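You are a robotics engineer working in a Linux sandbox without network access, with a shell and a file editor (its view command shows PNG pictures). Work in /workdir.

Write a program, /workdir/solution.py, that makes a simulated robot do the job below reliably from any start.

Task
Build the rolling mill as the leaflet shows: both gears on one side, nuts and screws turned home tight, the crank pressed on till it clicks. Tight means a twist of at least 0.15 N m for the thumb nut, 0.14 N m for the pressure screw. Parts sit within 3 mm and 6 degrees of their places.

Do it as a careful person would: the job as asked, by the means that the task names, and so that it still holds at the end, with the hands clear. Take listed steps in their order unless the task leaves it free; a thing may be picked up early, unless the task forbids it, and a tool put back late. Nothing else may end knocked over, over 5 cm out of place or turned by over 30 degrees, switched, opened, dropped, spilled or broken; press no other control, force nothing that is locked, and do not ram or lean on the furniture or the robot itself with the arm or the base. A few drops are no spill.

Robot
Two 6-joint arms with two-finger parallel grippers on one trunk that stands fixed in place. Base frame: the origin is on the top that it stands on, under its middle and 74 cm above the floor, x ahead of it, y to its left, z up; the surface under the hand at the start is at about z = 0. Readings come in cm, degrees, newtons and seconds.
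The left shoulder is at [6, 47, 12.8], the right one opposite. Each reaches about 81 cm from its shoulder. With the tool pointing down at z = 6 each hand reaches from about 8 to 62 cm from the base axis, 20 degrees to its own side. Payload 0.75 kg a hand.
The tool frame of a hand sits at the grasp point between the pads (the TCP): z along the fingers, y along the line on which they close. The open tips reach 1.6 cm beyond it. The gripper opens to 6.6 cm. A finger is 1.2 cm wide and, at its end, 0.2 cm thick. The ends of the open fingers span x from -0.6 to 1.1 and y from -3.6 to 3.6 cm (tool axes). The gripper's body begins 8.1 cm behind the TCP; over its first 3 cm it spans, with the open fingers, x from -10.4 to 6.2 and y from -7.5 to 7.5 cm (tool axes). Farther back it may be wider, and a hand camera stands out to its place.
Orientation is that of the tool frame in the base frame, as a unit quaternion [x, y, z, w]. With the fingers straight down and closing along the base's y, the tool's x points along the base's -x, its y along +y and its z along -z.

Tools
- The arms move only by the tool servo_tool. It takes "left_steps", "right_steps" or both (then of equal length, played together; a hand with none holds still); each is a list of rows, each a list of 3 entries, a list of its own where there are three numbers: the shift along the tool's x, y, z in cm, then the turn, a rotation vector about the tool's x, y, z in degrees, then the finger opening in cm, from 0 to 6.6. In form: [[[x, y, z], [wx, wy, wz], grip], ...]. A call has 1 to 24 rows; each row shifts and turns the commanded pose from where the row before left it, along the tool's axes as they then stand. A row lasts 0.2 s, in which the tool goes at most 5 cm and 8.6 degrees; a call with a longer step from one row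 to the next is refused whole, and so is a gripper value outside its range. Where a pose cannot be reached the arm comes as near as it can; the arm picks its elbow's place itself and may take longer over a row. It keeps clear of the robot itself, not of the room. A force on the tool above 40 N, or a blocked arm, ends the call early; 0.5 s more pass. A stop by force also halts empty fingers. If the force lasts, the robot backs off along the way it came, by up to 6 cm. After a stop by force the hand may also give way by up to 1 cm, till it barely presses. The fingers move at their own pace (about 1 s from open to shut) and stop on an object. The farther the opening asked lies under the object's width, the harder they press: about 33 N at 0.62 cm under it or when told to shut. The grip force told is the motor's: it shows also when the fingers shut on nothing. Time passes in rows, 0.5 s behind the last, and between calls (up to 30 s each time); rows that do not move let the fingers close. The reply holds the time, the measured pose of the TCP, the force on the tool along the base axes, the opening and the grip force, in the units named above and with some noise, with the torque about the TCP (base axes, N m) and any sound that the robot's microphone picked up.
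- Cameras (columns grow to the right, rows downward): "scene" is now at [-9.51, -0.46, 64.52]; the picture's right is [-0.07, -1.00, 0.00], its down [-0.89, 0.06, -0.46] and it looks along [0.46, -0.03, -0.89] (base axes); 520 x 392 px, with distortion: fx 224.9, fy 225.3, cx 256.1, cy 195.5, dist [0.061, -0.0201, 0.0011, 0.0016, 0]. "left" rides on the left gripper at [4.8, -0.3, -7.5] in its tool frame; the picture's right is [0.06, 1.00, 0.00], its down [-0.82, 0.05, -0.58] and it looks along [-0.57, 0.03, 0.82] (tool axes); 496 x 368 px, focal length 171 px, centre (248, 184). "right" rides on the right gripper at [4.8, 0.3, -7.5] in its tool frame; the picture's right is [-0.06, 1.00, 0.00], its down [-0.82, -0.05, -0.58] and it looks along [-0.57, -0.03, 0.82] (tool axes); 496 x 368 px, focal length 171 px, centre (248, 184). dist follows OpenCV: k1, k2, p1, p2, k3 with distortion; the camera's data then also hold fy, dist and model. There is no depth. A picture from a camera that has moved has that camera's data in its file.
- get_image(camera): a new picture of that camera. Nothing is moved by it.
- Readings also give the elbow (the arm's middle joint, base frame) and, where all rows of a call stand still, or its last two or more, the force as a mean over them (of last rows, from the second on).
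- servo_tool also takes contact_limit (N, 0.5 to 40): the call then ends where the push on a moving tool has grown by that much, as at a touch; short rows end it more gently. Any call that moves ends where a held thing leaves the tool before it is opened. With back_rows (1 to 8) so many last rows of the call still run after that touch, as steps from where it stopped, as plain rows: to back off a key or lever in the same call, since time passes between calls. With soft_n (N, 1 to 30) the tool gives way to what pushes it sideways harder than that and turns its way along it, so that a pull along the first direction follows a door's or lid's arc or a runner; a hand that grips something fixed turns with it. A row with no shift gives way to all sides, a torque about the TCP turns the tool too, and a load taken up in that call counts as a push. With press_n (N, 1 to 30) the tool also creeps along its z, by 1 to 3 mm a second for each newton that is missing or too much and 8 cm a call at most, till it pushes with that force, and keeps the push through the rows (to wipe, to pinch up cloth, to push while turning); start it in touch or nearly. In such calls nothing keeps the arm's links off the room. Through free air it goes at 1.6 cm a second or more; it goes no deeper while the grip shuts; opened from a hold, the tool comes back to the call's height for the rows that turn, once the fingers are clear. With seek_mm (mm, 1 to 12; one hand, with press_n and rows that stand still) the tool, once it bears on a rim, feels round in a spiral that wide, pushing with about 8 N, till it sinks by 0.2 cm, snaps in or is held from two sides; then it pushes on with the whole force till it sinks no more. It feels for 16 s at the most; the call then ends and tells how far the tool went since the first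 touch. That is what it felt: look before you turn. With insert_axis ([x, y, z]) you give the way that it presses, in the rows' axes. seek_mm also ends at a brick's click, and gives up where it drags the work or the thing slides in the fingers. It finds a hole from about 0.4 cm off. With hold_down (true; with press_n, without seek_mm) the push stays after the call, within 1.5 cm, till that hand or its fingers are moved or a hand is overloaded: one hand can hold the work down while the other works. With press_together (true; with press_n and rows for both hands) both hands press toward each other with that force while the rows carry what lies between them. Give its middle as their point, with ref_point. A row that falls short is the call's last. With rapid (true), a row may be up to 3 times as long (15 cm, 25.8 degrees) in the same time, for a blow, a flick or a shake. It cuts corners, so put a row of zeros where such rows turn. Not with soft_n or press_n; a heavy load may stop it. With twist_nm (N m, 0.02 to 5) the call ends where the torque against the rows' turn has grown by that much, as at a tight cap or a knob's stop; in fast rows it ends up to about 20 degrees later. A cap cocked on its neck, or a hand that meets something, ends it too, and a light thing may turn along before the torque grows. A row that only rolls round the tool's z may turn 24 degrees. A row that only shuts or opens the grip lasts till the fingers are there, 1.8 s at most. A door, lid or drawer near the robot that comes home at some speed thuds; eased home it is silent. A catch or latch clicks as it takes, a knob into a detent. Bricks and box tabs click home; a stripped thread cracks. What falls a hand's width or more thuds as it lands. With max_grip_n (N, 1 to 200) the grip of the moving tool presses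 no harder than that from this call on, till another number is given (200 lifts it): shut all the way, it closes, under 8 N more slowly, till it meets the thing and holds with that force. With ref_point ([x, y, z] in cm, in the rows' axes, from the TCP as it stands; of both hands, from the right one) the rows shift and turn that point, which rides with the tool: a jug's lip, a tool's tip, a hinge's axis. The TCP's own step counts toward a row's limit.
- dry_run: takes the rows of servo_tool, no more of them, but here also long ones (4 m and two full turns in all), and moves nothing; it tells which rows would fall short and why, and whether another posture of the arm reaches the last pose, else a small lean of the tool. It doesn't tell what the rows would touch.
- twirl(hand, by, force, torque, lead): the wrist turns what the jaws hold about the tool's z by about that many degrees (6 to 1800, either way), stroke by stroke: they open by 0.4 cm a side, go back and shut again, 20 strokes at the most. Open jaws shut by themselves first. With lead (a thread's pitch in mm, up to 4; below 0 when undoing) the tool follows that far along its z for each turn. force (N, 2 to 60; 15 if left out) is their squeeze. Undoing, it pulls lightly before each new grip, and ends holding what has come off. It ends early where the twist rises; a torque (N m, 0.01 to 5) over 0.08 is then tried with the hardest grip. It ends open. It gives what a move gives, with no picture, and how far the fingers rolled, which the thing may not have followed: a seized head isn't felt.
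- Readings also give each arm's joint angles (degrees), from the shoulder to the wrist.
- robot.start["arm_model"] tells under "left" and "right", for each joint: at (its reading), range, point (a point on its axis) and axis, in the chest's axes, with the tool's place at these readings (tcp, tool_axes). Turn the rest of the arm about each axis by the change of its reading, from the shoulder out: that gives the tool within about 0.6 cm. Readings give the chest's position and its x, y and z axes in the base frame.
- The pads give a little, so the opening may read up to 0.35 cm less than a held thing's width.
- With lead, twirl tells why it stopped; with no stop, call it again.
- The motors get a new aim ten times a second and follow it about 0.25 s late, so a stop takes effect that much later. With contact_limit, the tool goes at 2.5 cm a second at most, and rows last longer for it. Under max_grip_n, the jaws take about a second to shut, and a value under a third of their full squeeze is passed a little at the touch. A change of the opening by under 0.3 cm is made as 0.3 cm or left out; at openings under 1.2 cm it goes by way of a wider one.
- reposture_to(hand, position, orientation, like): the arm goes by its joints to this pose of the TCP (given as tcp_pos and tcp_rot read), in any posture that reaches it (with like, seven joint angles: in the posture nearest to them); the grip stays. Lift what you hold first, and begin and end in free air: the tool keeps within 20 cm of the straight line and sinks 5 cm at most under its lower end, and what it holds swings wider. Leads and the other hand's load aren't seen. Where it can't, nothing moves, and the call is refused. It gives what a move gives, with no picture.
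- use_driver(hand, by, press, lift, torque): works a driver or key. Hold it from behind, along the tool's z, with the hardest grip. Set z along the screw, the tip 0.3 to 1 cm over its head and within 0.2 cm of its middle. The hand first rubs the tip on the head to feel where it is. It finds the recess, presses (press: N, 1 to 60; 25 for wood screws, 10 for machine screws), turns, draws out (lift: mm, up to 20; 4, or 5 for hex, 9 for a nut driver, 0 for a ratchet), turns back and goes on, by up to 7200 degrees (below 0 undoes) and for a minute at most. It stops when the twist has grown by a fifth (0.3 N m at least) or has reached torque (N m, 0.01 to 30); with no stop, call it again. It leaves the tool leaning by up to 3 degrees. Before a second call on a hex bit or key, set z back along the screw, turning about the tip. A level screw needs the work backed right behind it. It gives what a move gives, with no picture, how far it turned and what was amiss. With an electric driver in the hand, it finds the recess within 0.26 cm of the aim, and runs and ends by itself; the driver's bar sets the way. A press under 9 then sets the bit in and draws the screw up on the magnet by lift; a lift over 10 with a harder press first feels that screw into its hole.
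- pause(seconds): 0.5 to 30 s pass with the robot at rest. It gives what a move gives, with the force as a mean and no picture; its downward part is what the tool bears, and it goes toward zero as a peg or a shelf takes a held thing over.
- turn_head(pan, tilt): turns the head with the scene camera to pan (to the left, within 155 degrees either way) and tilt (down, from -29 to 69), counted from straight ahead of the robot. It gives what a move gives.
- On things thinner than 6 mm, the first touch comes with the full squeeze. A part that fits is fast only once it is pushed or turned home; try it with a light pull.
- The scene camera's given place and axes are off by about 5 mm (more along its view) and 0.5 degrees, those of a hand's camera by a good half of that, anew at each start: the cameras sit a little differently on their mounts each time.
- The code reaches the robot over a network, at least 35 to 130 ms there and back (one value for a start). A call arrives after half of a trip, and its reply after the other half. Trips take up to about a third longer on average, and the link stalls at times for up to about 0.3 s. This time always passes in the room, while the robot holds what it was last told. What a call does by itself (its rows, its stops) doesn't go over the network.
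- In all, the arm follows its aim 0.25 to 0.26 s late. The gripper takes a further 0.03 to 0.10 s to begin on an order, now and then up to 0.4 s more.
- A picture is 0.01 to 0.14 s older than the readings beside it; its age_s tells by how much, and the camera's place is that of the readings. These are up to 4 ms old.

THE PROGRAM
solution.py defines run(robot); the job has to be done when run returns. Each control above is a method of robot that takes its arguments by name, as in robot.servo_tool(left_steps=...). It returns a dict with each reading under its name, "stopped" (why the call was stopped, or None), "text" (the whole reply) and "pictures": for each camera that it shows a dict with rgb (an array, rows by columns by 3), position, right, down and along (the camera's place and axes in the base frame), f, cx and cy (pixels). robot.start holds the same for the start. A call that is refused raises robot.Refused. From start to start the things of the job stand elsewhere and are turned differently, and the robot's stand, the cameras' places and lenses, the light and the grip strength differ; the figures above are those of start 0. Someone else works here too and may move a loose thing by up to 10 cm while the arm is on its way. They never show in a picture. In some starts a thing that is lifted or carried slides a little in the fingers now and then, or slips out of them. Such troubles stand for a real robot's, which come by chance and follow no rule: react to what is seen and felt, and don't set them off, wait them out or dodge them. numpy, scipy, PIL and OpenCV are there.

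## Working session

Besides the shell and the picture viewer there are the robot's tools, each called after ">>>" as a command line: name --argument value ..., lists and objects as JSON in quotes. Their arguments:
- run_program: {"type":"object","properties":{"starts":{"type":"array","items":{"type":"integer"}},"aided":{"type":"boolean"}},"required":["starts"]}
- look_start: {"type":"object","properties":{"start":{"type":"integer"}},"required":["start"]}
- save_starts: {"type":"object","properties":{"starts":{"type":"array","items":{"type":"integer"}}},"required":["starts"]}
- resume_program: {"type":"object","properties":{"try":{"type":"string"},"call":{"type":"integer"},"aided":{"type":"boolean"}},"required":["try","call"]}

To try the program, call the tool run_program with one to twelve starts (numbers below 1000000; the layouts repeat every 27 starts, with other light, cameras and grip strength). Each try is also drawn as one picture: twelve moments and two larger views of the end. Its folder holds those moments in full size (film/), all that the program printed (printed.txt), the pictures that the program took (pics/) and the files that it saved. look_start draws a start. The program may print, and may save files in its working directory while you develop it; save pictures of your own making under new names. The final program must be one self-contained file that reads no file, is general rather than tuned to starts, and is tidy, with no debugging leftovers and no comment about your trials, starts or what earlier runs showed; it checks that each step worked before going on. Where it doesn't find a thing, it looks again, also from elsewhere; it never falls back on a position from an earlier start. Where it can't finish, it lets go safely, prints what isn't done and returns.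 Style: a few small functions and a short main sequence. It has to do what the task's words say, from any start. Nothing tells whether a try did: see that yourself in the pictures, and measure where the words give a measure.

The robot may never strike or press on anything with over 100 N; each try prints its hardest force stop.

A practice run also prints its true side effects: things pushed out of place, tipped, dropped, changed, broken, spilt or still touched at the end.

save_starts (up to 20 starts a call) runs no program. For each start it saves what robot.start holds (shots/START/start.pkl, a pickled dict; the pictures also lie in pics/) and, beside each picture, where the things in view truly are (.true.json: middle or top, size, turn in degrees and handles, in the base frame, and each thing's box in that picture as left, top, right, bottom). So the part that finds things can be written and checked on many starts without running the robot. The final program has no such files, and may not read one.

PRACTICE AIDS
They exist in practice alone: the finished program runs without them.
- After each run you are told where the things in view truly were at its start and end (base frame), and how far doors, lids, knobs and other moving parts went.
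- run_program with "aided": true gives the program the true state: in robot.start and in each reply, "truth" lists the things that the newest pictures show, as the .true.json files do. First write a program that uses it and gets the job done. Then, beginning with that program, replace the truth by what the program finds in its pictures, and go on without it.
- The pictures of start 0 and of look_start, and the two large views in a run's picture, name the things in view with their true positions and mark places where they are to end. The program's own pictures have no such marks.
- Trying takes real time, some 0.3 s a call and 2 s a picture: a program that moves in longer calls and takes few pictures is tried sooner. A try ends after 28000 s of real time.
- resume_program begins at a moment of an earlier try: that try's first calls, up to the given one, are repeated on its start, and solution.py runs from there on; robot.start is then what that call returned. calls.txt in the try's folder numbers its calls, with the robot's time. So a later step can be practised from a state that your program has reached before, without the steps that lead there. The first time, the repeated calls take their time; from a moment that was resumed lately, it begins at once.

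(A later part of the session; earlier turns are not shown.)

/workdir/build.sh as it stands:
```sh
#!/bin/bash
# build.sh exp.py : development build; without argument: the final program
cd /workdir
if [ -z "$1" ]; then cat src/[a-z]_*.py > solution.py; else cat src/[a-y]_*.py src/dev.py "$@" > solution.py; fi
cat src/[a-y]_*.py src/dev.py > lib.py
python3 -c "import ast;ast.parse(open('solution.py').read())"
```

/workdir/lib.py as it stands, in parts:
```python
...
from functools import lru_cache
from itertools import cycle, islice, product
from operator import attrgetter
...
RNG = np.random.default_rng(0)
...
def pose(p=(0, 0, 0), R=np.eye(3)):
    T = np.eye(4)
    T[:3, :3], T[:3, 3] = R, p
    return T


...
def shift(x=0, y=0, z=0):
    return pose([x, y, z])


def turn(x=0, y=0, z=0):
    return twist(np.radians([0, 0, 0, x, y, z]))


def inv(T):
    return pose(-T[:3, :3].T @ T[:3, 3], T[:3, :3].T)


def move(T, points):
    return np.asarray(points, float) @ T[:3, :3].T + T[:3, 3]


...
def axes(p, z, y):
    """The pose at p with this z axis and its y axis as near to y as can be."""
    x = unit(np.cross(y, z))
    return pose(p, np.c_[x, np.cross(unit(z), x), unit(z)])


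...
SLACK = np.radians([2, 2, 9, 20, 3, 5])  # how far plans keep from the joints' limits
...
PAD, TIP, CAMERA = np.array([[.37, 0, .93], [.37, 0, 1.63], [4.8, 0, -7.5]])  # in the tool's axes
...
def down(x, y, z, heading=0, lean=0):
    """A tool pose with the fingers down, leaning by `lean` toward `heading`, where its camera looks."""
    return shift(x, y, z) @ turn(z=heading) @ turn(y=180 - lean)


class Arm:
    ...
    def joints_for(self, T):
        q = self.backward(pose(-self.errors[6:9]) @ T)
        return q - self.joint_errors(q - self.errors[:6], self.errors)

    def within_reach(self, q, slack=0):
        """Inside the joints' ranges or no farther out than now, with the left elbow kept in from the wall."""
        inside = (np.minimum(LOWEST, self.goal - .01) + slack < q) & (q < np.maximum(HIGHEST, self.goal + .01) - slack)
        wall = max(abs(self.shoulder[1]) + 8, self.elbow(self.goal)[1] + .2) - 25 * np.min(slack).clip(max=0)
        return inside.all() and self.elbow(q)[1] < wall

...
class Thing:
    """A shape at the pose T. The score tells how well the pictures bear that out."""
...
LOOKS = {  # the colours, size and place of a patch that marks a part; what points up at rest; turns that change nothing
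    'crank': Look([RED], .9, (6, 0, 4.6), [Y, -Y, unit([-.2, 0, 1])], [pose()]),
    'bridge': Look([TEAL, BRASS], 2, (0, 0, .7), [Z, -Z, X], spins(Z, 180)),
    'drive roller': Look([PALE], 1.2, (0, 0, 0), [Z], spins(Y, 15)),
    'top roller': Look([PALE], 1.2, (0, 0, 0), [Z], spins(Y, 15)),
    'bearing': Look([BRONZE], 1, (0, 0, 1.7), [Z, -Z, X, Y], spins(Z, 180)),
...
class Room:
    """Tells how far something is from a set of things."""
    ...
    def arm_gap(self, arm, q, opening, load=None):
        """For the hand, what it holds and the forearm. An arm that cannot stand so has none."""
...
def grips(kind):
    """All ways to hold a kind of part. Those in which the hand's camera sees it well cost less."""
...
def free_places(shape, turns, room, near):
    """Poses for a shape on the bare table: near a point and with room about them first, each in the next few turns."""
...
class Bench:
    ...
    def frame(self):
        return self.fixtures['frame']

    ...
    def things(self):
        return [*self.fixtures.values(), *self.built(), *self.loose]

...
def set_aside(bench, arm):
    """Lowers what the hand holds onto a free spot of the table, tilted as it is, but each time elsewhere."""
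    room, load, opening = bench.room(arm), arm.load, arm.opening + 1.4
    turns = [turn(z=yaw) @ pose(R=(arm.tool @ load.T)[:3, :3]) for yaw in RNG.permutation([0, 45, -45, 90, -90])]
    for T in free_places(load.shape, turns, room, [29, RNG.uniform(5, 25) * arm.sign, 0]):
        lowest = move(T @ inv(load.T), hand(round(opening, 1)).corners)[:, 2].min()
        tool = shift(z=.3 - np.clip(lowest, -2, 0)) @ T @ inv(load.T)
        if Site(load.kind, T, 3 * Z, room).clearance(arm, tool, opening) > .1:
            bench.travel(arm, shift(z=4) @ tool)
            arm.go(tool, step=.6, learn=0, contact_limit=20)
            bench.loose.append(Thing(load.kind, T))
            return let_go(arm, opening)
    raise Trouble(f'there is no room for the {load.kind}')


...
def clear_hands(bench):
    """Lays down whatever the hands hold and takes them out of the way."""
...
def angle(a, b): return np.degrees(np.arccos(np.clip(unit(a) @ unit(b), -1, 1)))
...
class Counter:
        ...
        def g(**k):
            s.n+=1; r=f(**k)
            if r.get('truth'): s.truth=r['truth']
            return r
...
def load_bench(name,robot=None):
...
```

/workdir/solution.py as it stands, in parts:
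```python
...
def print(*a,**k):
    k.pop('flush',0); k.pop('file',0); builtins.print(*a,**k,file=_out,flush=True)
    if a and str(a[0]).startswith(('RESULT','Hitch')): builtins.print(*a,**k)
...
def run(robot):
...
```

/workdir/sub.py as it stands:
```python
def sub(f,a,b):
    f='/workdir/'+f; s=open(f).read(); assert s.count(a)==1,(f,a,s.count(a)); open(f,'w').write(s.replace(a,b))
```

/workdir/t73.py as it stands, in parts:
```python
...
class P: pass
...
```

```bash
cd /workdir; cat > ed.py <<'E'
from sub import sub
sub('src/h_skills.py','''    """Lowers what the hand holds onto a free spot of the table, tilted as it is, but each time elsewhere."""
    room, load, opening = bench.room(arm), arm.load, arm.opening + 1.4
    turns = [turn(z=yaw) @ pose(R=(arm.tool @ load.T)[:3, :3]) for yaw in RNG.permutation([0, 45, -45, 90, -90])]
    for T in free_places(load.shape, turns, room, [29, RNG.uniform(5, 25) * arm.sign, 0]):
''','''    """Lowers the load onto a free spot of the table, each time elsewhere: tilted as it is, or with the hand upright."""
    room, load, opening = bench.room(arm), arm.load, arm.opening + 1.4
    yaws, near = RNG.permutation([0, 45, -45, 90, -90]), [29, RNG.uniform(5, 25) * arm.sign, 0]
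    tilts = [pose(R=(tool @ load.T)[:3, :3]) for tool in (arm.tool, down(0, 0, 0))]
    for T in chain(*(free_places(load.shape, [turn(z=yaw) @ R for yaw in yaws], room, near) for R in tilts)):
''')
sub('src/a_geom.py','from itertools import cycle,','from itertools import chain, cycle,')
E
python3 ed.py; ./build.sh; awk 'length>120' solution.py; cat > t82.py <<'E'
# set_aside from any hand tilt with any slide
import t73, lib, sys, glob, time
from lib import *
from t73 import P
runs=t73.runs; n=0
for seed in eval(sys.argv[1]):
    rng=np.random.default_rng(seed); run=runs[rng.integers(len(runs))]
    cs=sorted(glob.glob(run+'/c*.pkl')); b=load_bench(cs[rng.integers(len(cs))]); b.robot=P(); b.robot.Refused=Trouble
    for a in b.arms: a.load=None; a.grip=a.opening=4; a.q=a.goal=a.aim=a.joints_for(down(27,a.sign*32,24,-a.sign*40))
    a=b.arms[rng.integers(2)]; room=b.room(a); kind=list(LOOKS)[rng.integers(8)]; g=grips(kind)[rng.integers(len(grips(kind)))]
    a.load=Thing(kind,pose(PAD)@shift(rng.normal(0,.25),0,rng.normal(0,.25))@turn(y=rng.normal(0,20))@pose(-PAD)@inv(g.G)); a.opening=g.width-.1; a.width=g.width; a.grip=0
    for _ in range(5000):
        T=down(rng.uniform(2,40),a.sign*rng.uniform(-14,38),rng.uniform(4,22),rng.uniform(0,360),rng.uniform(-75,75)); q=a.joints_for(T)
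        if a.within_reach(q,SLACK) and room.arm_gap(a,q,g.width,a.load)>0: break
    a.q=a.goal=a.aim=q; t0=time.process_time(); tries=0
    for k in range(4):
        try: clear_hands(b); break
        except Trouble as e: tries+=1; why=e
    n+=1
    if tries: print(seed,run[5:],kind,a.side,T[:3,3].round(0),'lean %.0f'%(angle(T[:3,2],-Z)),np.degrees(q).round(0),'tries',tries,why,'%.0fs'%(time.process_time()-t0),flush=True)
print('done',n)
E
(timeout 500 python3 t82.py "range(0,150)" & timeout 500 python3 t82.py "range(200,350)"; wait)
```

```text
done 150
done 150
```

```bash
cd /workdir; cat > t83.py <<'E'
from lib import *
import glob,lib
G={}
for run in sorted(glob.glob('runs/054_*')+glob.glob('runs/051_*')+glob.glob('runs/048_*')):
    for c in glob.glob(run+'/c*.pkl'):
        b=load_bench(c)
        if 'frame' not in b.fixtures: continue
        g=min(b.room(a).arm_gap(a,a.q,max(a.opening,a.grip),a.load) for a in b.arms)
        G.setdefault(len(b.done),[]).append(round(float(g),1))
        if len(b.done)==13 and run[-1] in '05':
            way=-b.frame.T[:3,1]; point=move(b.frame.T,(0,7.3,8.65)); a=b.arms[0]; room=Room(b.things())
            poses=[axes(point-.45*way,s*way-Z,side*np.cross(way,Z))@pose(-TIP) for s in(.7,1,.5) for side in(1,-1)]
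            print(run,[round(float(room.arm_gap(a,a.joints_for(pose(-2*way)@T),0)),1) for T in poses],[int(np.degrees(a.joints_for(T)[3])) for T in poses])
for k in sorted(G): print(k,sorted(G[k])[:8])
E
python3 t83.py; ./build.sh; md5sum solution.py; mkdir -p old/src_063; cp src/*.py old/src_063/
```

```text
runs/048_start10 [1.9, 1.9, 1.9, 1.9, 1.9, 0.7] [-33, -31, -70, -67, -17, -17]
runs/048_start25 [1.9, 1.9, 1.9, 1.9, 1.9, 0.7] [-30, -28, -67, -63, -14, -13]
runs/048_start30 [1.9, 1.9, 1.9, 1.9, 1.9, 0.7] [-35, -33, -71, -68, -19, -18]
runs/051_start55 [1.9, 1.9, 1.9, 1.9, 1.9, 0.7] [-34, -33, -71, -68, -19, -18]
runs/051_start65 [1.9, 1.9, 1.9, 1.9, 1.9, 0.7] [-33, -31, -67, -64, -17, -16]
runs/054_start115 [1.9, 1.9, 1.9, 1.9, 1.9, 0.7] [-37, -35, -72, -69, -21, -20]
runs/054_start115 [1.9, 1.9, 1.9, 1.9, 1.9, 0.7] [-37, -35, -72, -69, -21, -20]
runs/054_start120 [1.9, 1.9, 1.9, 1.9, 1.9, 0.7] [-35, -34, -72, -69, -19, -19]
0 [0.1, 2.0, 2.0, 2.0, 2.0, 2.0, 2.0, 2.0]
1 [1.3, 1.8, 2.0, 2.0, 2.0, 2.0, 2.0, 2.0]
2 [2.0, 2.0, 2.0, 2.0, 2.0, 2.0, 2.0, 2.0]
3 [-6.5, 0.8, 1.5, 1.7, 2.0, 2.0, 2.0, 2.0]
4 [0.1, 0.3, 1.1, 1.8, 2.0, 2.0, 2.0, 2.0]
5 [2.0, 2.0, 2.0, 2.0, 2.0, 2.0, 2.0, 2.0]
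6 [2.0, 2.0, 2.0, 2.0, 2.0, 2.0, 2.0, 2.0]
7 [1.1, 1.6, 1.6, 2.0, 2.0, 2.0, 2.0, 2.0]
8 [2.0, 2.0, 2.0, 2.0, 2.0, 2.0, 2.0, 2.0]
9 [1.2, 1.4, 2.0, 2.0, 2.0, 2.0, 2.0, 2.0]
10 [2.0, 2.0, 2.0, 2.0, 2.0, 2.0, 2.0, 2.0]
11 [0.8, 1.2, 2.0, 2.0, 2.0, 2.0, 2.0, 2.0]
12 [2.0, 2.0, 2.0, 2.0, 2.0, 2.0, 2.0, 2.0]
13 [2.0, 2.0, 2.0, 2.0, 2.0, 2.0, 2.0, 2.0]
14 [0.5, 0.5, 0.6, 0.6, 0.6, 0.6, 0.6, 0.6]
1a83bb3f9c08e1e2cc429803aaea872f  solution.py
```

>>> run_program --starts '[149,150,151,152,153,154,155,175]'

```text
start 149: the program ran to its end; ended at 2797 s after 1469 calls; force stops 0; side effects: none; picture: runs/063_start149/film.png
truly, at the start (base frame, cm): bronze bearing middle [5.9, -14.1, 2.5], turned 65.0 degrees; bronze bearing middle [3.9, -22.3, 2.5], turned -130.0 degrees; bronze bearing middle [5.1, -30.7, 2.5], turned -11.0 degrees; bronze bearing middle [11.8, -16.2, 2.5], turned -90.0 degrees; pressure block middle [13.2, -22.3, 1.9], turned 135.0 degrees; pressure block middle [12.5, -35.0, 1.3], turned 162.0 degrees; drive roller middle [5.2, 20.7, 2.9], turned -64.0 degrees; top roller middle [11.4, 22.8, 2.9], turned -65.0 degrees; mill bridge middle [19.3, 33.6, 1.7], turned 164.0 degrees; thumb nut middle [21.7, -11.7, 1.1], turned -29.0 degrees; pressure screw middle [34.7, -27.5, 1.5], turned 2.0 degrees; thumb nut middle [17.9, -21.0, 1.5], turned 90.0 degrees; pressure screw middle [24.8, -20.0, 1.9], turned 154.0 degrees; mill crank middle [21.5, -29.2, 2.0], turned 0.0 degrees; mill frame middle [17.5, 2.0, 8.9], turned -90.0 degrees; rolling mill leaflet middle [44.4, 10.8, 13.3], turned -103.0 degrees
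truly, at the end (base frame, cm): bronze bearing middle [17.5, -2.4, 8.7], turned -90.0 degrees; bronze bearing middle [17.5, -2.4, 12.2], turned 90.0 degrees; pressure block middle [17.5, -2.4, 14.0], turned 90.0 degrees; pressure block middle [17.4, 6.4, 14.0], turned 90.0 degrees; drive roller middle [17.5, 1.6, 8.6], turned -180.0 degrees; top roller middle [17.5, 2.7, 12.0], turned -131.0 degrees; mill bridge middle [17.4, 2.0, 16.5], turned 90.0 degrees; thumb nut middle [14.9, 6.4, 17.7], turned -53.0 degrees; pressure screw middle [17.5, 6.4, 18.1], turned 123.0 degrees; thumb nut middle [20.1, -2.4, 17.7], turned 75.0 degrees; pressure screw middle [17.4, -2.4, 18.1], turned -146.0 degrees; mill crank middle [17.9, -8.0, 5.6], turned 0.0 degrees; fittings board middle [14.4, -23.0, 1.5], turned -90.0 degrees; roller board middle [13.5, 22.5, 1.6], turned -79.0 degrees; rolling mill leaflet middle [44.8, 10.7, 13.3], turned -103.0 degrees; mill frame middle [17.5, 2.0, 8.9], turned -90.0 degrees
Hitch: the block has slipped
Hitch: the bridge has turned in the fingers
Hitch: the screw does not go in
Hitch: the screw is not where it was
The mill is built.

start 150: the program ran to its end; ended at 2099 s after 1144 calls; force stops 0; side effects: none; picture: runs/063_start150/film.png
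truly, at the start (base frame, cm): bronze bearing middle [5.8, -20.1, 2.5], turned 179.0 degrees; bronze bearing middle [4.8, -26.1, 2.5], turned -103.0 degrees; bronze bearing middle [18.3, -22.3, 2.5], turned 69.0 degrees; bronze bearing middle [23.9, -10.6, 2.1], turned 103.0 degrees; pressure block middle [11.8, -23.0, 1.9], turned -90.0 degrees; pressure block middle [11.8, -29.8, 1.9], turned -90.0 degrees; drive roller middle [6.5, 23.7, 2.9], turned -57.0 degrees; top roller middle [13.0, 24.6, 2.9], turned -61.0 degrees; mill bridge middle [22.0, 23.8, 1.7], turned -91.0 degrees; thumb nut middle [16.1, -14.1, 1.5], turned 9.0 degrees; pressure screw middle [25.8, -16.2, 2.3], turned 64.0 degrees; thumb nut middle [2.7, -34.9, 1.1], turned 4.0 degrees; pressure screw middle [24.0, -22.2, 3.8], turned 90.0 degrees; mill crank middle [21.5, -29.2, 2.0], turned 0.0 degrees; fittings board middle [14.5, -23.0, 1.5], turned -90.0 degrees
truly, at the end (base frame, cm): bronze bearing middle [17.5, -2.4, 8.7], turned 90.0 degrees; bronze bearing middle [17.5, -2.4, 12.2], turned 90.0 degrees; pressure block middle [17.5, -2.4, 14.0], turned -90.0 degrees; pressure block middle [17.5, 6.4, 14.0], turned 90.0 degrees; drive roller middle [17.5, 1.6, 8.6], turned -180.0 degrees; top roller middle [17.5, 2.8, 12.0], turned -139.0 degrees; mill bridge middle [17.5, 2.0, 16.5], turned -90.0 degrees; thumb nut middle [20.1, -2.4, 17.7], turned 7.0 degrees; pressure screw middle [17.5, 6.4, 18.1], turned -42.0 degrees; thumb nut middle [14.9, 6.4, 17.7], turned 7.0 degrees; pressure screw middle [17.5, -2.4, 18.1], turned 80.0 degrees; mill crank middle [18.3, -8.0, 5.7], turned 0.0 degrees; roller board middle [15.0, 23.8, 1.6], turned -91.0 degrees; fittings board middle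 [14.5, -23.0, 1.5], turned -90.0 degrees; mill frame middle [17.5, 2.0, 8.9], turned -90.0 degrees; rolling mill leaflet middle [46.7, 0.8, 13.3], turned -97.0 degrees
The mill is built.

start 151: the program ran to its end; ended at 2093 s after 1181 calls; force stops 0; side effects: none; picture: runs/063_start151/film.png
truly, at the start (base frame, cm): bronze bearing middle [6.0, -17.1, 2.5], turned -88.0 degrees; bronze bearing middle [6.2, -25.3, 2.5], turned 178.0 degrees; bronze bearing middle [6.4, -30.7, 2.5], turned -88.0 degrees; bronze bearing middle [12.1, -15.3, 2.5], turned -137.0 degrees; pressure block middle [13.2, -26.4, 1.9], turned 146.0 degrees; pressure block middle [12.2, -32.9, 1.9], turned -44.0 degrees; drive roller middle [1.9, 24.5, 2.9], turned -74.0 degrees; top roller middle [8.4, 25.4, 2.9], turned -75.0 degrees; mill bridge middle [18.5, 30.3, 1.7], turned -137.0 degrees; thumb nut middle [0.3, -12.3, 0.7], turned 144.0 degrees; pressure screw middle [24.9, -16.1, 3.8], turned 92.0 degrees; thumb nut middle [19.0, -21.5, 1.5], turned 92.0 degrees; pressure screw middle [25.1, -22.5, 3.8], turned 92.0 degrees; mill crank middle [22.9, -29.6, 2.0], turned 2.0 degrees; fittings board middle [15.7, -23.6, 1.5], turned -88.0 degrees
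truly, at the end (base frame, cm): bronze bearing middle [17.5, -2.4, 12.2], turned 90.0 degrees; bronze bearing middle [17.5, -2.4, 8.7], turned 90.0 degrees; pressure block middle [17.5, -2.4, 14.0], turned 90.0 degrees; pressure block middle [17.5, 6.4, 14.0], turned 90.0 degrees; drive roller middle [17.5, 1.6, 8.6], turned -180.0 degrees; top roller middle [17.5, 2.7, 12.0], turned -13.0 degrees; mill bridge middle [17.4, 2.0, 16.5], turned 90.0 degrees; thumb nut middle [14.9, 6.4, 17.7], turned 42.0 degrees; pressure screw middle [17.4, -2.4, 18.1], turned 63.0 degrees; thumb nut middle [20.1, -2.4, 17.7], turned 67.0 degrees; pressure screw middle [17.5, 6.4, 18.1], turned 76.0 degrees; mill crank middle [18.2, -8.0, 5.7], turned 0.0 degrees; fittings board middle [15.7, -23.7, 1.5], turned -88.0 degrees; roller board middle [10.4, 24.7, 1.6], turned -90.0 degrees; rolling mill leaflet middle [48.4, 8.5, 13.3], turned -93.0 degrees; mill frame middle [17.5, 2.0, 8.9], turned -90.0 degrees
The mill is built.

start 152: the program ran to its end; ended at 2216 s after 1251 calls; force stops 0; side effects: none; picture: runs/063_start152/film.png
truly, at the start (base frame, cm): bronze bearing middle [8.4, -11.8, 2.4], turned -137.0 degrees; bronze bearing middle [11.1, -28.5, 2.5], turned 93.0 degrees; bronze bearing middle [3.1, -32.4, 2.5], turned 137.0 degrees; bronze bearing middle [0.4, -20.7, 2.2], turned -92.0 degrees; pressure block middle [13.0, -23.7, 1.9], turned 69.0 degrees; pressure block middle [11.7, -35.3, 1.3], turned -155.0 degrees; drive roller middle [3.8, 21.9, 2.9], turned 50.0 degrees; top roller middle [9.7, 24.7, 2.9], turned 39.0 degrees; mill bridge middle [20.7, 19.4, 1.7], turned -161.0 degrees; thumb nut middle [15.8, -17.2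, 1.5], turned -154.0 degrees; pressure screw middle [25.4, -12.8, 1.5], turned 113.0 degrees; thumb nut middle [6.3, -21.4, 1.5], turned 112.0 degrees; pressure screw middle [31.4, -24.8, 1.5], turned 111.0 degrees; mill crank middle [21.5, -29.2, 2.0], turned 0.0 degrees; fittings board middle [14.5, -23.0, 1.5], turned -90.0 degrees; rolling mill leaflet middle [47.7, -6.0, 13.3], turned -86.0 degrees
truly, at the end (base frame, cm): bronze bearing middle [17.5, -2.4, 8.7], turned 90.0 degrees; bronze bearing middle [17.5, -2.4, 12.2], turned 90.0 degrees; pressure block middle [17.5, -2.4, 14.0], turned -90.0 degrees; pressure block middle [17.5, 6.4, 14.0], turned 90.0 degrees; drive roller middle [17.5, 1.6, 8.6], turned -180.0 degrees; top roller middle [17.5, 2.7, 12.0], turned -135.0 degrees; mill bridge middle [17.5, 1.9, 16.5], turned 90.0 degrees; thumb nut middle [14.9, 6.4, 17.7], turned 160.0 degrees; pressure screw middle [17.5, -2.5, 18.1], turned -135.0 degrees; thumb nut middle [20.1, -2.4, 17.7], turned 65.0 degrees; pressure screw middle [17.4, 6.3, 18.1], turned -137.0 degrees; mill crank middle [18.2, -8.0, 5.7], turned 0.0 degrees; fittings board middle [14.5, -23.0, 1.5], turned -90.0 degrees; roller board middle [11.8, 24.6, 1.6], turned -73.0 degrees; rolling mill leaflet middle [47.7, -6.0, 13.3], turned -86.0 degrees; mill frame middle [17.5, 2.0, 8.9], turned -90.0 degrees
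Hitch: the bearing is not where it was
Hitch: the nut has slipped
The mill is built.

start 153: the program ran to its end; ended at 2237 s after 1231 calls; force stops 0; side effects: none; picture: runs/063_start153/film.png
truly, at the start (base frame, cm): bronze bearing middle [5.8, -15.1, 2.5], turned 40.0 degrees; bronze bearing middle [5.0, -23.0, 2.5], turned -90.0 degrees; bronze bearing middle [13.4, -35.2, 2.1], turned -66.0 degrees; bronze bearing middle [11.8, -16.2, 2.5], turned -90.0 degrees; pressure block middle [11.8, -23.0, 1.9], turned -90.0 degrees; pressure block middle [3.3, -30.2, 1.9], turned 83.0 degrees; drive roller middle [7.6, 22.1, 2.9], turned -46.0 degrees; top roller middle [13.0, 25.8, 2.9], turned -48.0 degrees; mill bridge middle [20.1, 33.9, 1.7], turned 59.0 degrees; thumb nut middle [15.1, -11.6, 1.0], turned 19.0 degrees; pressure screw middle [24.0, -13.5, 2.3], turned 106.0 degrees; thumb nut middle [19.9, -23.1, 1.5], turned -93.0 degrees; pressure screw middle [39.2, -27.9, 1.5], turned 46.0 degrees; mill crank middle [21.5, -29.2, 2.0], turned 0.0 degrees; roller board middle [15.1, 26.1, 1.6], turned -64.0 degrees; fittings board middle [14.5, -23.0, 1.5], turned -90.0 degrees
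truly, at the end (base frame, cm): bronze bearing middle [17.5, -2.4, 12.2], turned 90.0 degrees; bronze bearing middle [17.5, -2.4, 8.7], turned -90.0 degrees; pressure block middle [17.5, -2.4, 14.0], turned -90.0 degrees; drive roller middle [17.5, 1.7, 8.6], turned -180.0 degrees; top roller middle [17.5, 2.7, 12.0], turned -8.0 degrees; mill bridge middle [17.4, 1.9, 16.5], turned 90.0 degrees; thumb nut middle [14.9, 6.4, 17.7], turned -24.0 degrees; pressure screw middle [17.4, -2.5, 18.1], turned -128.0 degrees; thumb nut middle [20.1, -2.4, 17.7], turned -82.0 degrees; pressure screw middle [17.5, 6.3, 18.1], turned -137.0 degrees; mill crank middle [18.2, -7.9, 5.7], turned 0.0 degrees; roller board middle [15.1, 26.1, 1.6], turned -64.0 degrees; fittings board middle [14.5, -23.0, 1.5], turned -90.0 degrees; rolling mill leaflet middle [46.6, 6.6, 13.3], turned -105.0 degrees; mill frame middle [17.5, 2.0, 8.9], turned -90.0 degrees
Hitch: the bearing has turned in the fingers
Hitch: the fingers miss the bearing
The mill is built.

start 154: the program ran to its end; ended at 2244 s after 1289 calls; force stops 0; side effects: none; picture: runs/063_start154/film.png
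truly, at the start (base frame, cm): bronze bearing middle [2.0, -17.7, 2.5], turned 94.0 degrees; bronze bearing middle [5.1, -24.2, 2.5], turned -87.0 degrees; bronze bearing middle [5.4, -31.0, 2.5], turned -87.0 degrees; bronze bearing middle [10.9, -13.6, 2.5], turned -87.0 degrees; pressure block middle [10.2, -22.4, 1.9], turned 163.0 degrees; pressure block middle [11.0, -30.0, 1.9], turned 67.0 degrees; drive roller middle [6.1, 24.2, 2.9], turned -40.0 degrees; top roller middle [12.1, 26.9, 2.9], turned -44.0 degrees; mill bridge middle [21.0, 28.8, 1.7], turned -74.0 degrees; thumb nut middle [4.5, -12.7, 1.0], turned 17.0 degrees; pressure screw middle [23.7, -16.0, 3.8], turned 93.0 degrees; thumb nut middle [17.9, -21.5, 1.5], turned 93.0 degrees; pressure screw middle [24.0, -22.4, 3.8], turned 93.0 degrees; mill crank middle [21.9, -29.6, 2.0], turned 3.0 degrees; fittings board middle [14.6, -23.7, 1.5], turned -87.0 degrees; roller board middle [14.2, 26.8, 1.6], turned -74.0 degrees
truly, at the end (base frame, cm): bronze bearing middle [17.5, -2.4, 12.2], turned -90.0 degrees; bronze bearing middle [17.5, -2.4, 8.7], turned -90.0 degrees; pressure block middle [17.5, -2.4, 14.0], turned 90.0 degrees; pressure block middle [17.5, 6.4, 14.0], turned -90.0 degrees; drive roller middle [17.5, 1.6, 8.6], turned -180.0 degrees; top roller middle [17.5, 2.7, 12.0], turned -147.0 degrees; mill bridge middle [17.5, 1.9, 16.5], turned -90.0 degrees; thumb nut middle [14.9, 6.4, 17.7], turned 111.0 degrees; pressure screw middle [17.5, -2.5, 18.1], turned 132.0 degrees; thumb nut middle [20.1, -2.4, 17.7], turned 92.0 degrees; pressure screw middle [17.5, 6.3, 18.1], turned 151.0 degrees; mill crank middle [18.3, -8.0, 5.7], turned 0.0 degrees; roller board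 middle [14.2, 26.8, 1.6], turned -74.0 degrees; fittings board middle [14.5, -23.8, 1.5], turned -87.0 degrees; rolling mill leaflet middle [44.1, 4.7, 13.3], turned -84.0 degrees; mill frame middle [17.5, 2.0, 8.9], turned -90.0 degrees
Hitch: the bearing has slipped
Hitch: the block has slipped
The mill is built.

start 155: the program ran to its end; ended at 2251 s after 1329 calls; force stops 0; side effects: none; picture: runs/063_start155/film.png
truly, at the start (base frame, cm): bronze bearing middle [0.9, -16.5, 2.2], turned -6.0 degrees; bronze bearing middle [6.8, -24.7, 2.5], turned -83.0 degrees; bronze bearing middle [5.0, -29.8, 2.5], turned 67.0 degrees; bronze bearing middle [17.4, -13.1, 2.5], turned 86.0 degrees; pressure block middle [13.6, -23.8, 1.9], turned -83.0 degrees; pressure block middle [15.1, -33.5, 1.9], turned -41.0 degrees; drive roller middle [3.3, 20.1, 2.9], turned -63.0 degrees; top roller middle [9.6, 21.9, 2.9], turned -65.0 degrees; mill bridge middle [19.1, 27.0, 1.7], turned -104.0 degrees; thumb nut middle [8.3, -20.2, 1.5], turned 4.0 degrees; pressure screw middle [24.8, -15.2, 3.8], turned 97.0 degrees; thumb nut middle [19.4, -21.1, 1.5], turned 97.0 degrees; pressure screw middle [25.6, -21.6, 3.8], turned 97.0 degrees; mill crank middle [24.0, -28.9, 2.0], turned 7.0 degrees; fittings board middle [16.3, -23.5, 1.5], turned -83.0 degrees
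truly, at the end (base frame, cm): bronze bearing middle [17.5, -2.4, 12.2], turned -90.0 degrees; bronze bearing middle [17.5, -2.4, 8.7], turned 90.0 degrees; pressure block middle [17.5, -2.4, 14.0], turned -90.0 degrees; pressure block middle [17.5, 6.4, 14.0], turned 90.0 degrees; drive roller middle [17.5, 1.6, 8.6], turned -180.0 degrees; top roller middle [17.5, 2.8, 12.0], turned -132.0 degrees; mill bridge middle [17.5, 1.9, 16.5], turned -91.0 degrees; thumb nut middle [20.1, -2.4, 17.7], turned 2.0 degrees; pressure screw middle [17.4, -2.5, 18.1], turned 141.0 degrees; thumb nut middle [14.9, 6.4, 17.7], turned 150.0 degrees; pressure screw middle [17.5, 6.3, 18.1], turned 140.0 degrees; mill crank middle [18.1, -8.0, 5.6], turned 0.0 degrees; fittings board middle [16.2, -23.7, 1.5], turned -83.0 degrees; roller board middle [11.7, 21.5, 1.6], turned -82.0 degrees; mill frame middle [17.5, 2.0, 8.9], turned -90.0 degrees; rolling mill leaflet middle [46.7, 0.9, 13.3], turned -82.0 degrees
Hitch: the bearing has slipped
Hitch: the bridge has slipped
The mill is built.

start 175: the program ran to its end; ended at 2075 s after 1147 calls; force stops 0; side effects: none; picture: runs/063_start175/film.png
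truly, at the start (base frame, cm): bronze bearing middle [3.4, -14.8, 2.5], turned 139.0 degrees; bronze bearing middle [6.5, -23.8, 2.5], turned -92.0 degrees; bronze bearing middle [6.2, -30.5, 2.5], turned -92.0 degrees; bronze bearing middle [18.3, -16.4, 2.5], turned -152.0 degrees; pressure block middle [12.0, -25.7, 1.9], turned 87.0 degrees; pressure block middle [14.6, -36.2, 1.3], turned -165.0 degrees; drive roller middle [3.5, 19.8, 2.9], turned -58.0 degrees; top roller middle [9.8, 21.7, 2.9], turned -60.0 degrees; mill bridge middle [18.3, 25.5, 1.7], turned 90.0 degrees; thumb nut middle [8.6, -11.6, 0.7], turned -6.0 degrees; pressure screw middle [25.7, -17.2, 3.8], turned 88.0 degrees; thumb nut middle [19.4, -22.2, 1.5], turned 88.0 degrees; pressure screw middle [25.5, -23.6, 3.8], turned 88.0 degrees; mill crank middle [22.8, -30.6, 2.0], turned -2.0 degrees; roller board middle [11.9, 21.3, 1.6], turned -82.0 degrees; rolling mill leaflet middle [46.4, 5.3, 13.3], turned -102.0 degrees
truly, at the end (base frame, cm): bronze bearing middle [17.5, -2.4, 8.7], turned 90.0 degrees; bronze bearing middle [17.5, -2.4, 12.2], turned 89.0 degrees; pressure block middle [17.5, -2.4, 14.0], turned 90.0 degrees; pressure block middle [17.5, 6.4, 14.0], turned 90.0 degrees; drive roller middle [17.5, 1.6, 8.6], turned -180.0 degrees; top roller middle [17.5, 2.7, 12.0], turned -15.0 degrees; mill bridge middle [17.5, 2.0, 16.5], turned 90.0 degrees; thumb nut middle [20.1, -2.4, 17.7], turned -53.0 degrees; pressure screw middle [17.5, -2.4, 18.1], turned 58.0 degrees; thumb nut middle [14.9, 6.4, 17.7], turned 61.0 degrees; pressure screw middle [17.5, 6.4, 18.1], turned 73.0 degrees; mill crank middle [18.0, -8.0, 5.6], turned 0.0 degrees; fittings board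 middle [15.9, -24.1, 1.5], turned -92.0 degrees; roller board middle [11.9, 21.3, 1.6], turned -82.0 degrees; rolling mill leaflet middle [46.4, 5.3, 13.3], turned -102.0 degrees; mill frame middle [17.5, 2.0, 8.9], turned -90.0 degrees
Hitch: the bearing is not where it was
Hitch: the block has turned in the fingers
The mill is built.
```

```bash
cd /workdir && md5sum solution.py && wc -l solution.py && ls && ls runs 2>/dev/null | tail -5; cat t76.py
```

```text
1a83bb3f9c08e1e2cc429803aaea872f  solution.py
1683 solution.py
build.sh
data.py
ed.py
exp
explib.py
geo.py
kin.py
lib.py
mon.sh
mont.py
old
parts.py
pics
putmlp.py
runs
shots
solution.py
src
start0
sub.py
t1.py
t10.py
t11.py
t12.py
t13.py
t14.py
t15.py
t16.py
t17.py
t18.py
t19.py
t2.py
t20.py
t21.py
t22.py
t23.py
t24.py
t25.py
t26.py
t27.py
t28.py
t29.py
t3.py
t30.py
t31.py
t32.py
t33.py
t34.py
t35.py
t36.py
t37.py
t38.py
t39.py
t4.py
t40.py
t41.py
t42.py
t43.py
t44.py
t45.py
t46.py
t47.py
t48.py
t49.py
t5.py
t50.py
t51.py
t52.py
t53.py
t54.py
t55.py
t56.py
t57.py
t58.py
t59.py
t6.py
t60.py
t61.py
t62.py
t63.py
t64.py
t65.py
t66.py
t67.py
t68.py
t69.py
t7.py
t70.py
t71.py
t72.py
t73.py
t74.py
t75.py
t76.py
t77.py
t78.py
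t79.py
t8.py
t80.py
t81.py
t82.py
t83.py
t9.py
v
vw.py
063_start152
063_start153
063_start154
063_start155
063_start175
import glob,os,json,re,numpy as np
from PIL import Image,ImageDraw
runs=sorted(glob.glob('runs/055_*')+glob.glob('runs/056_*'))
W,H=400,300
A=Image.new('RGB',(W*4,H*4)); B=Image.new('RGB',(W*4,H*4))
for k,r in enumerate(runs):
    f=sorted(glob.glob(r+'/film/*.png'))[-1]; im=Image.open(f).convert('RGB'); w,h=im.size
    im=im.crop((int(w*.12),int(h*.12),int(w*.88),int(h*.88))).resize((W,H),Image.LANCZOS); ImageDraw.Draw(im).text((4,4),r[9:],fill='yellow'); A.paste(im,(k%4*W,k//4*H))
    # last left-hand picture taken from beside the frame
    best=None
    for j in sorted(glob.glob(r+'/pics/*_left.json'),key=lambda s:int(os.path.basename(s).split('_')[0])):
        d=json.load(open(j)); d=d.get('camera',d) if isinstance(d.get('camera'),dict) else d
        p=np.array(d['position'])
        if p[1]>12 and p[2]<24 and abs(p[0]-17.5)<6: best=j
    im=Image.open(best[:-5]+'.png').convert('RGB').crop((108,40,388,250)).resize((W,H),Image.LANCZOS); ImageDraw.Draw(im).text((4,4),r[9:]+' '+os.path.basename(best),fill='yellow'); B.paste(im,(k%4*W,k//4*H))
A.save('v/ends.png'); B.save('v/lefts.png')
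```

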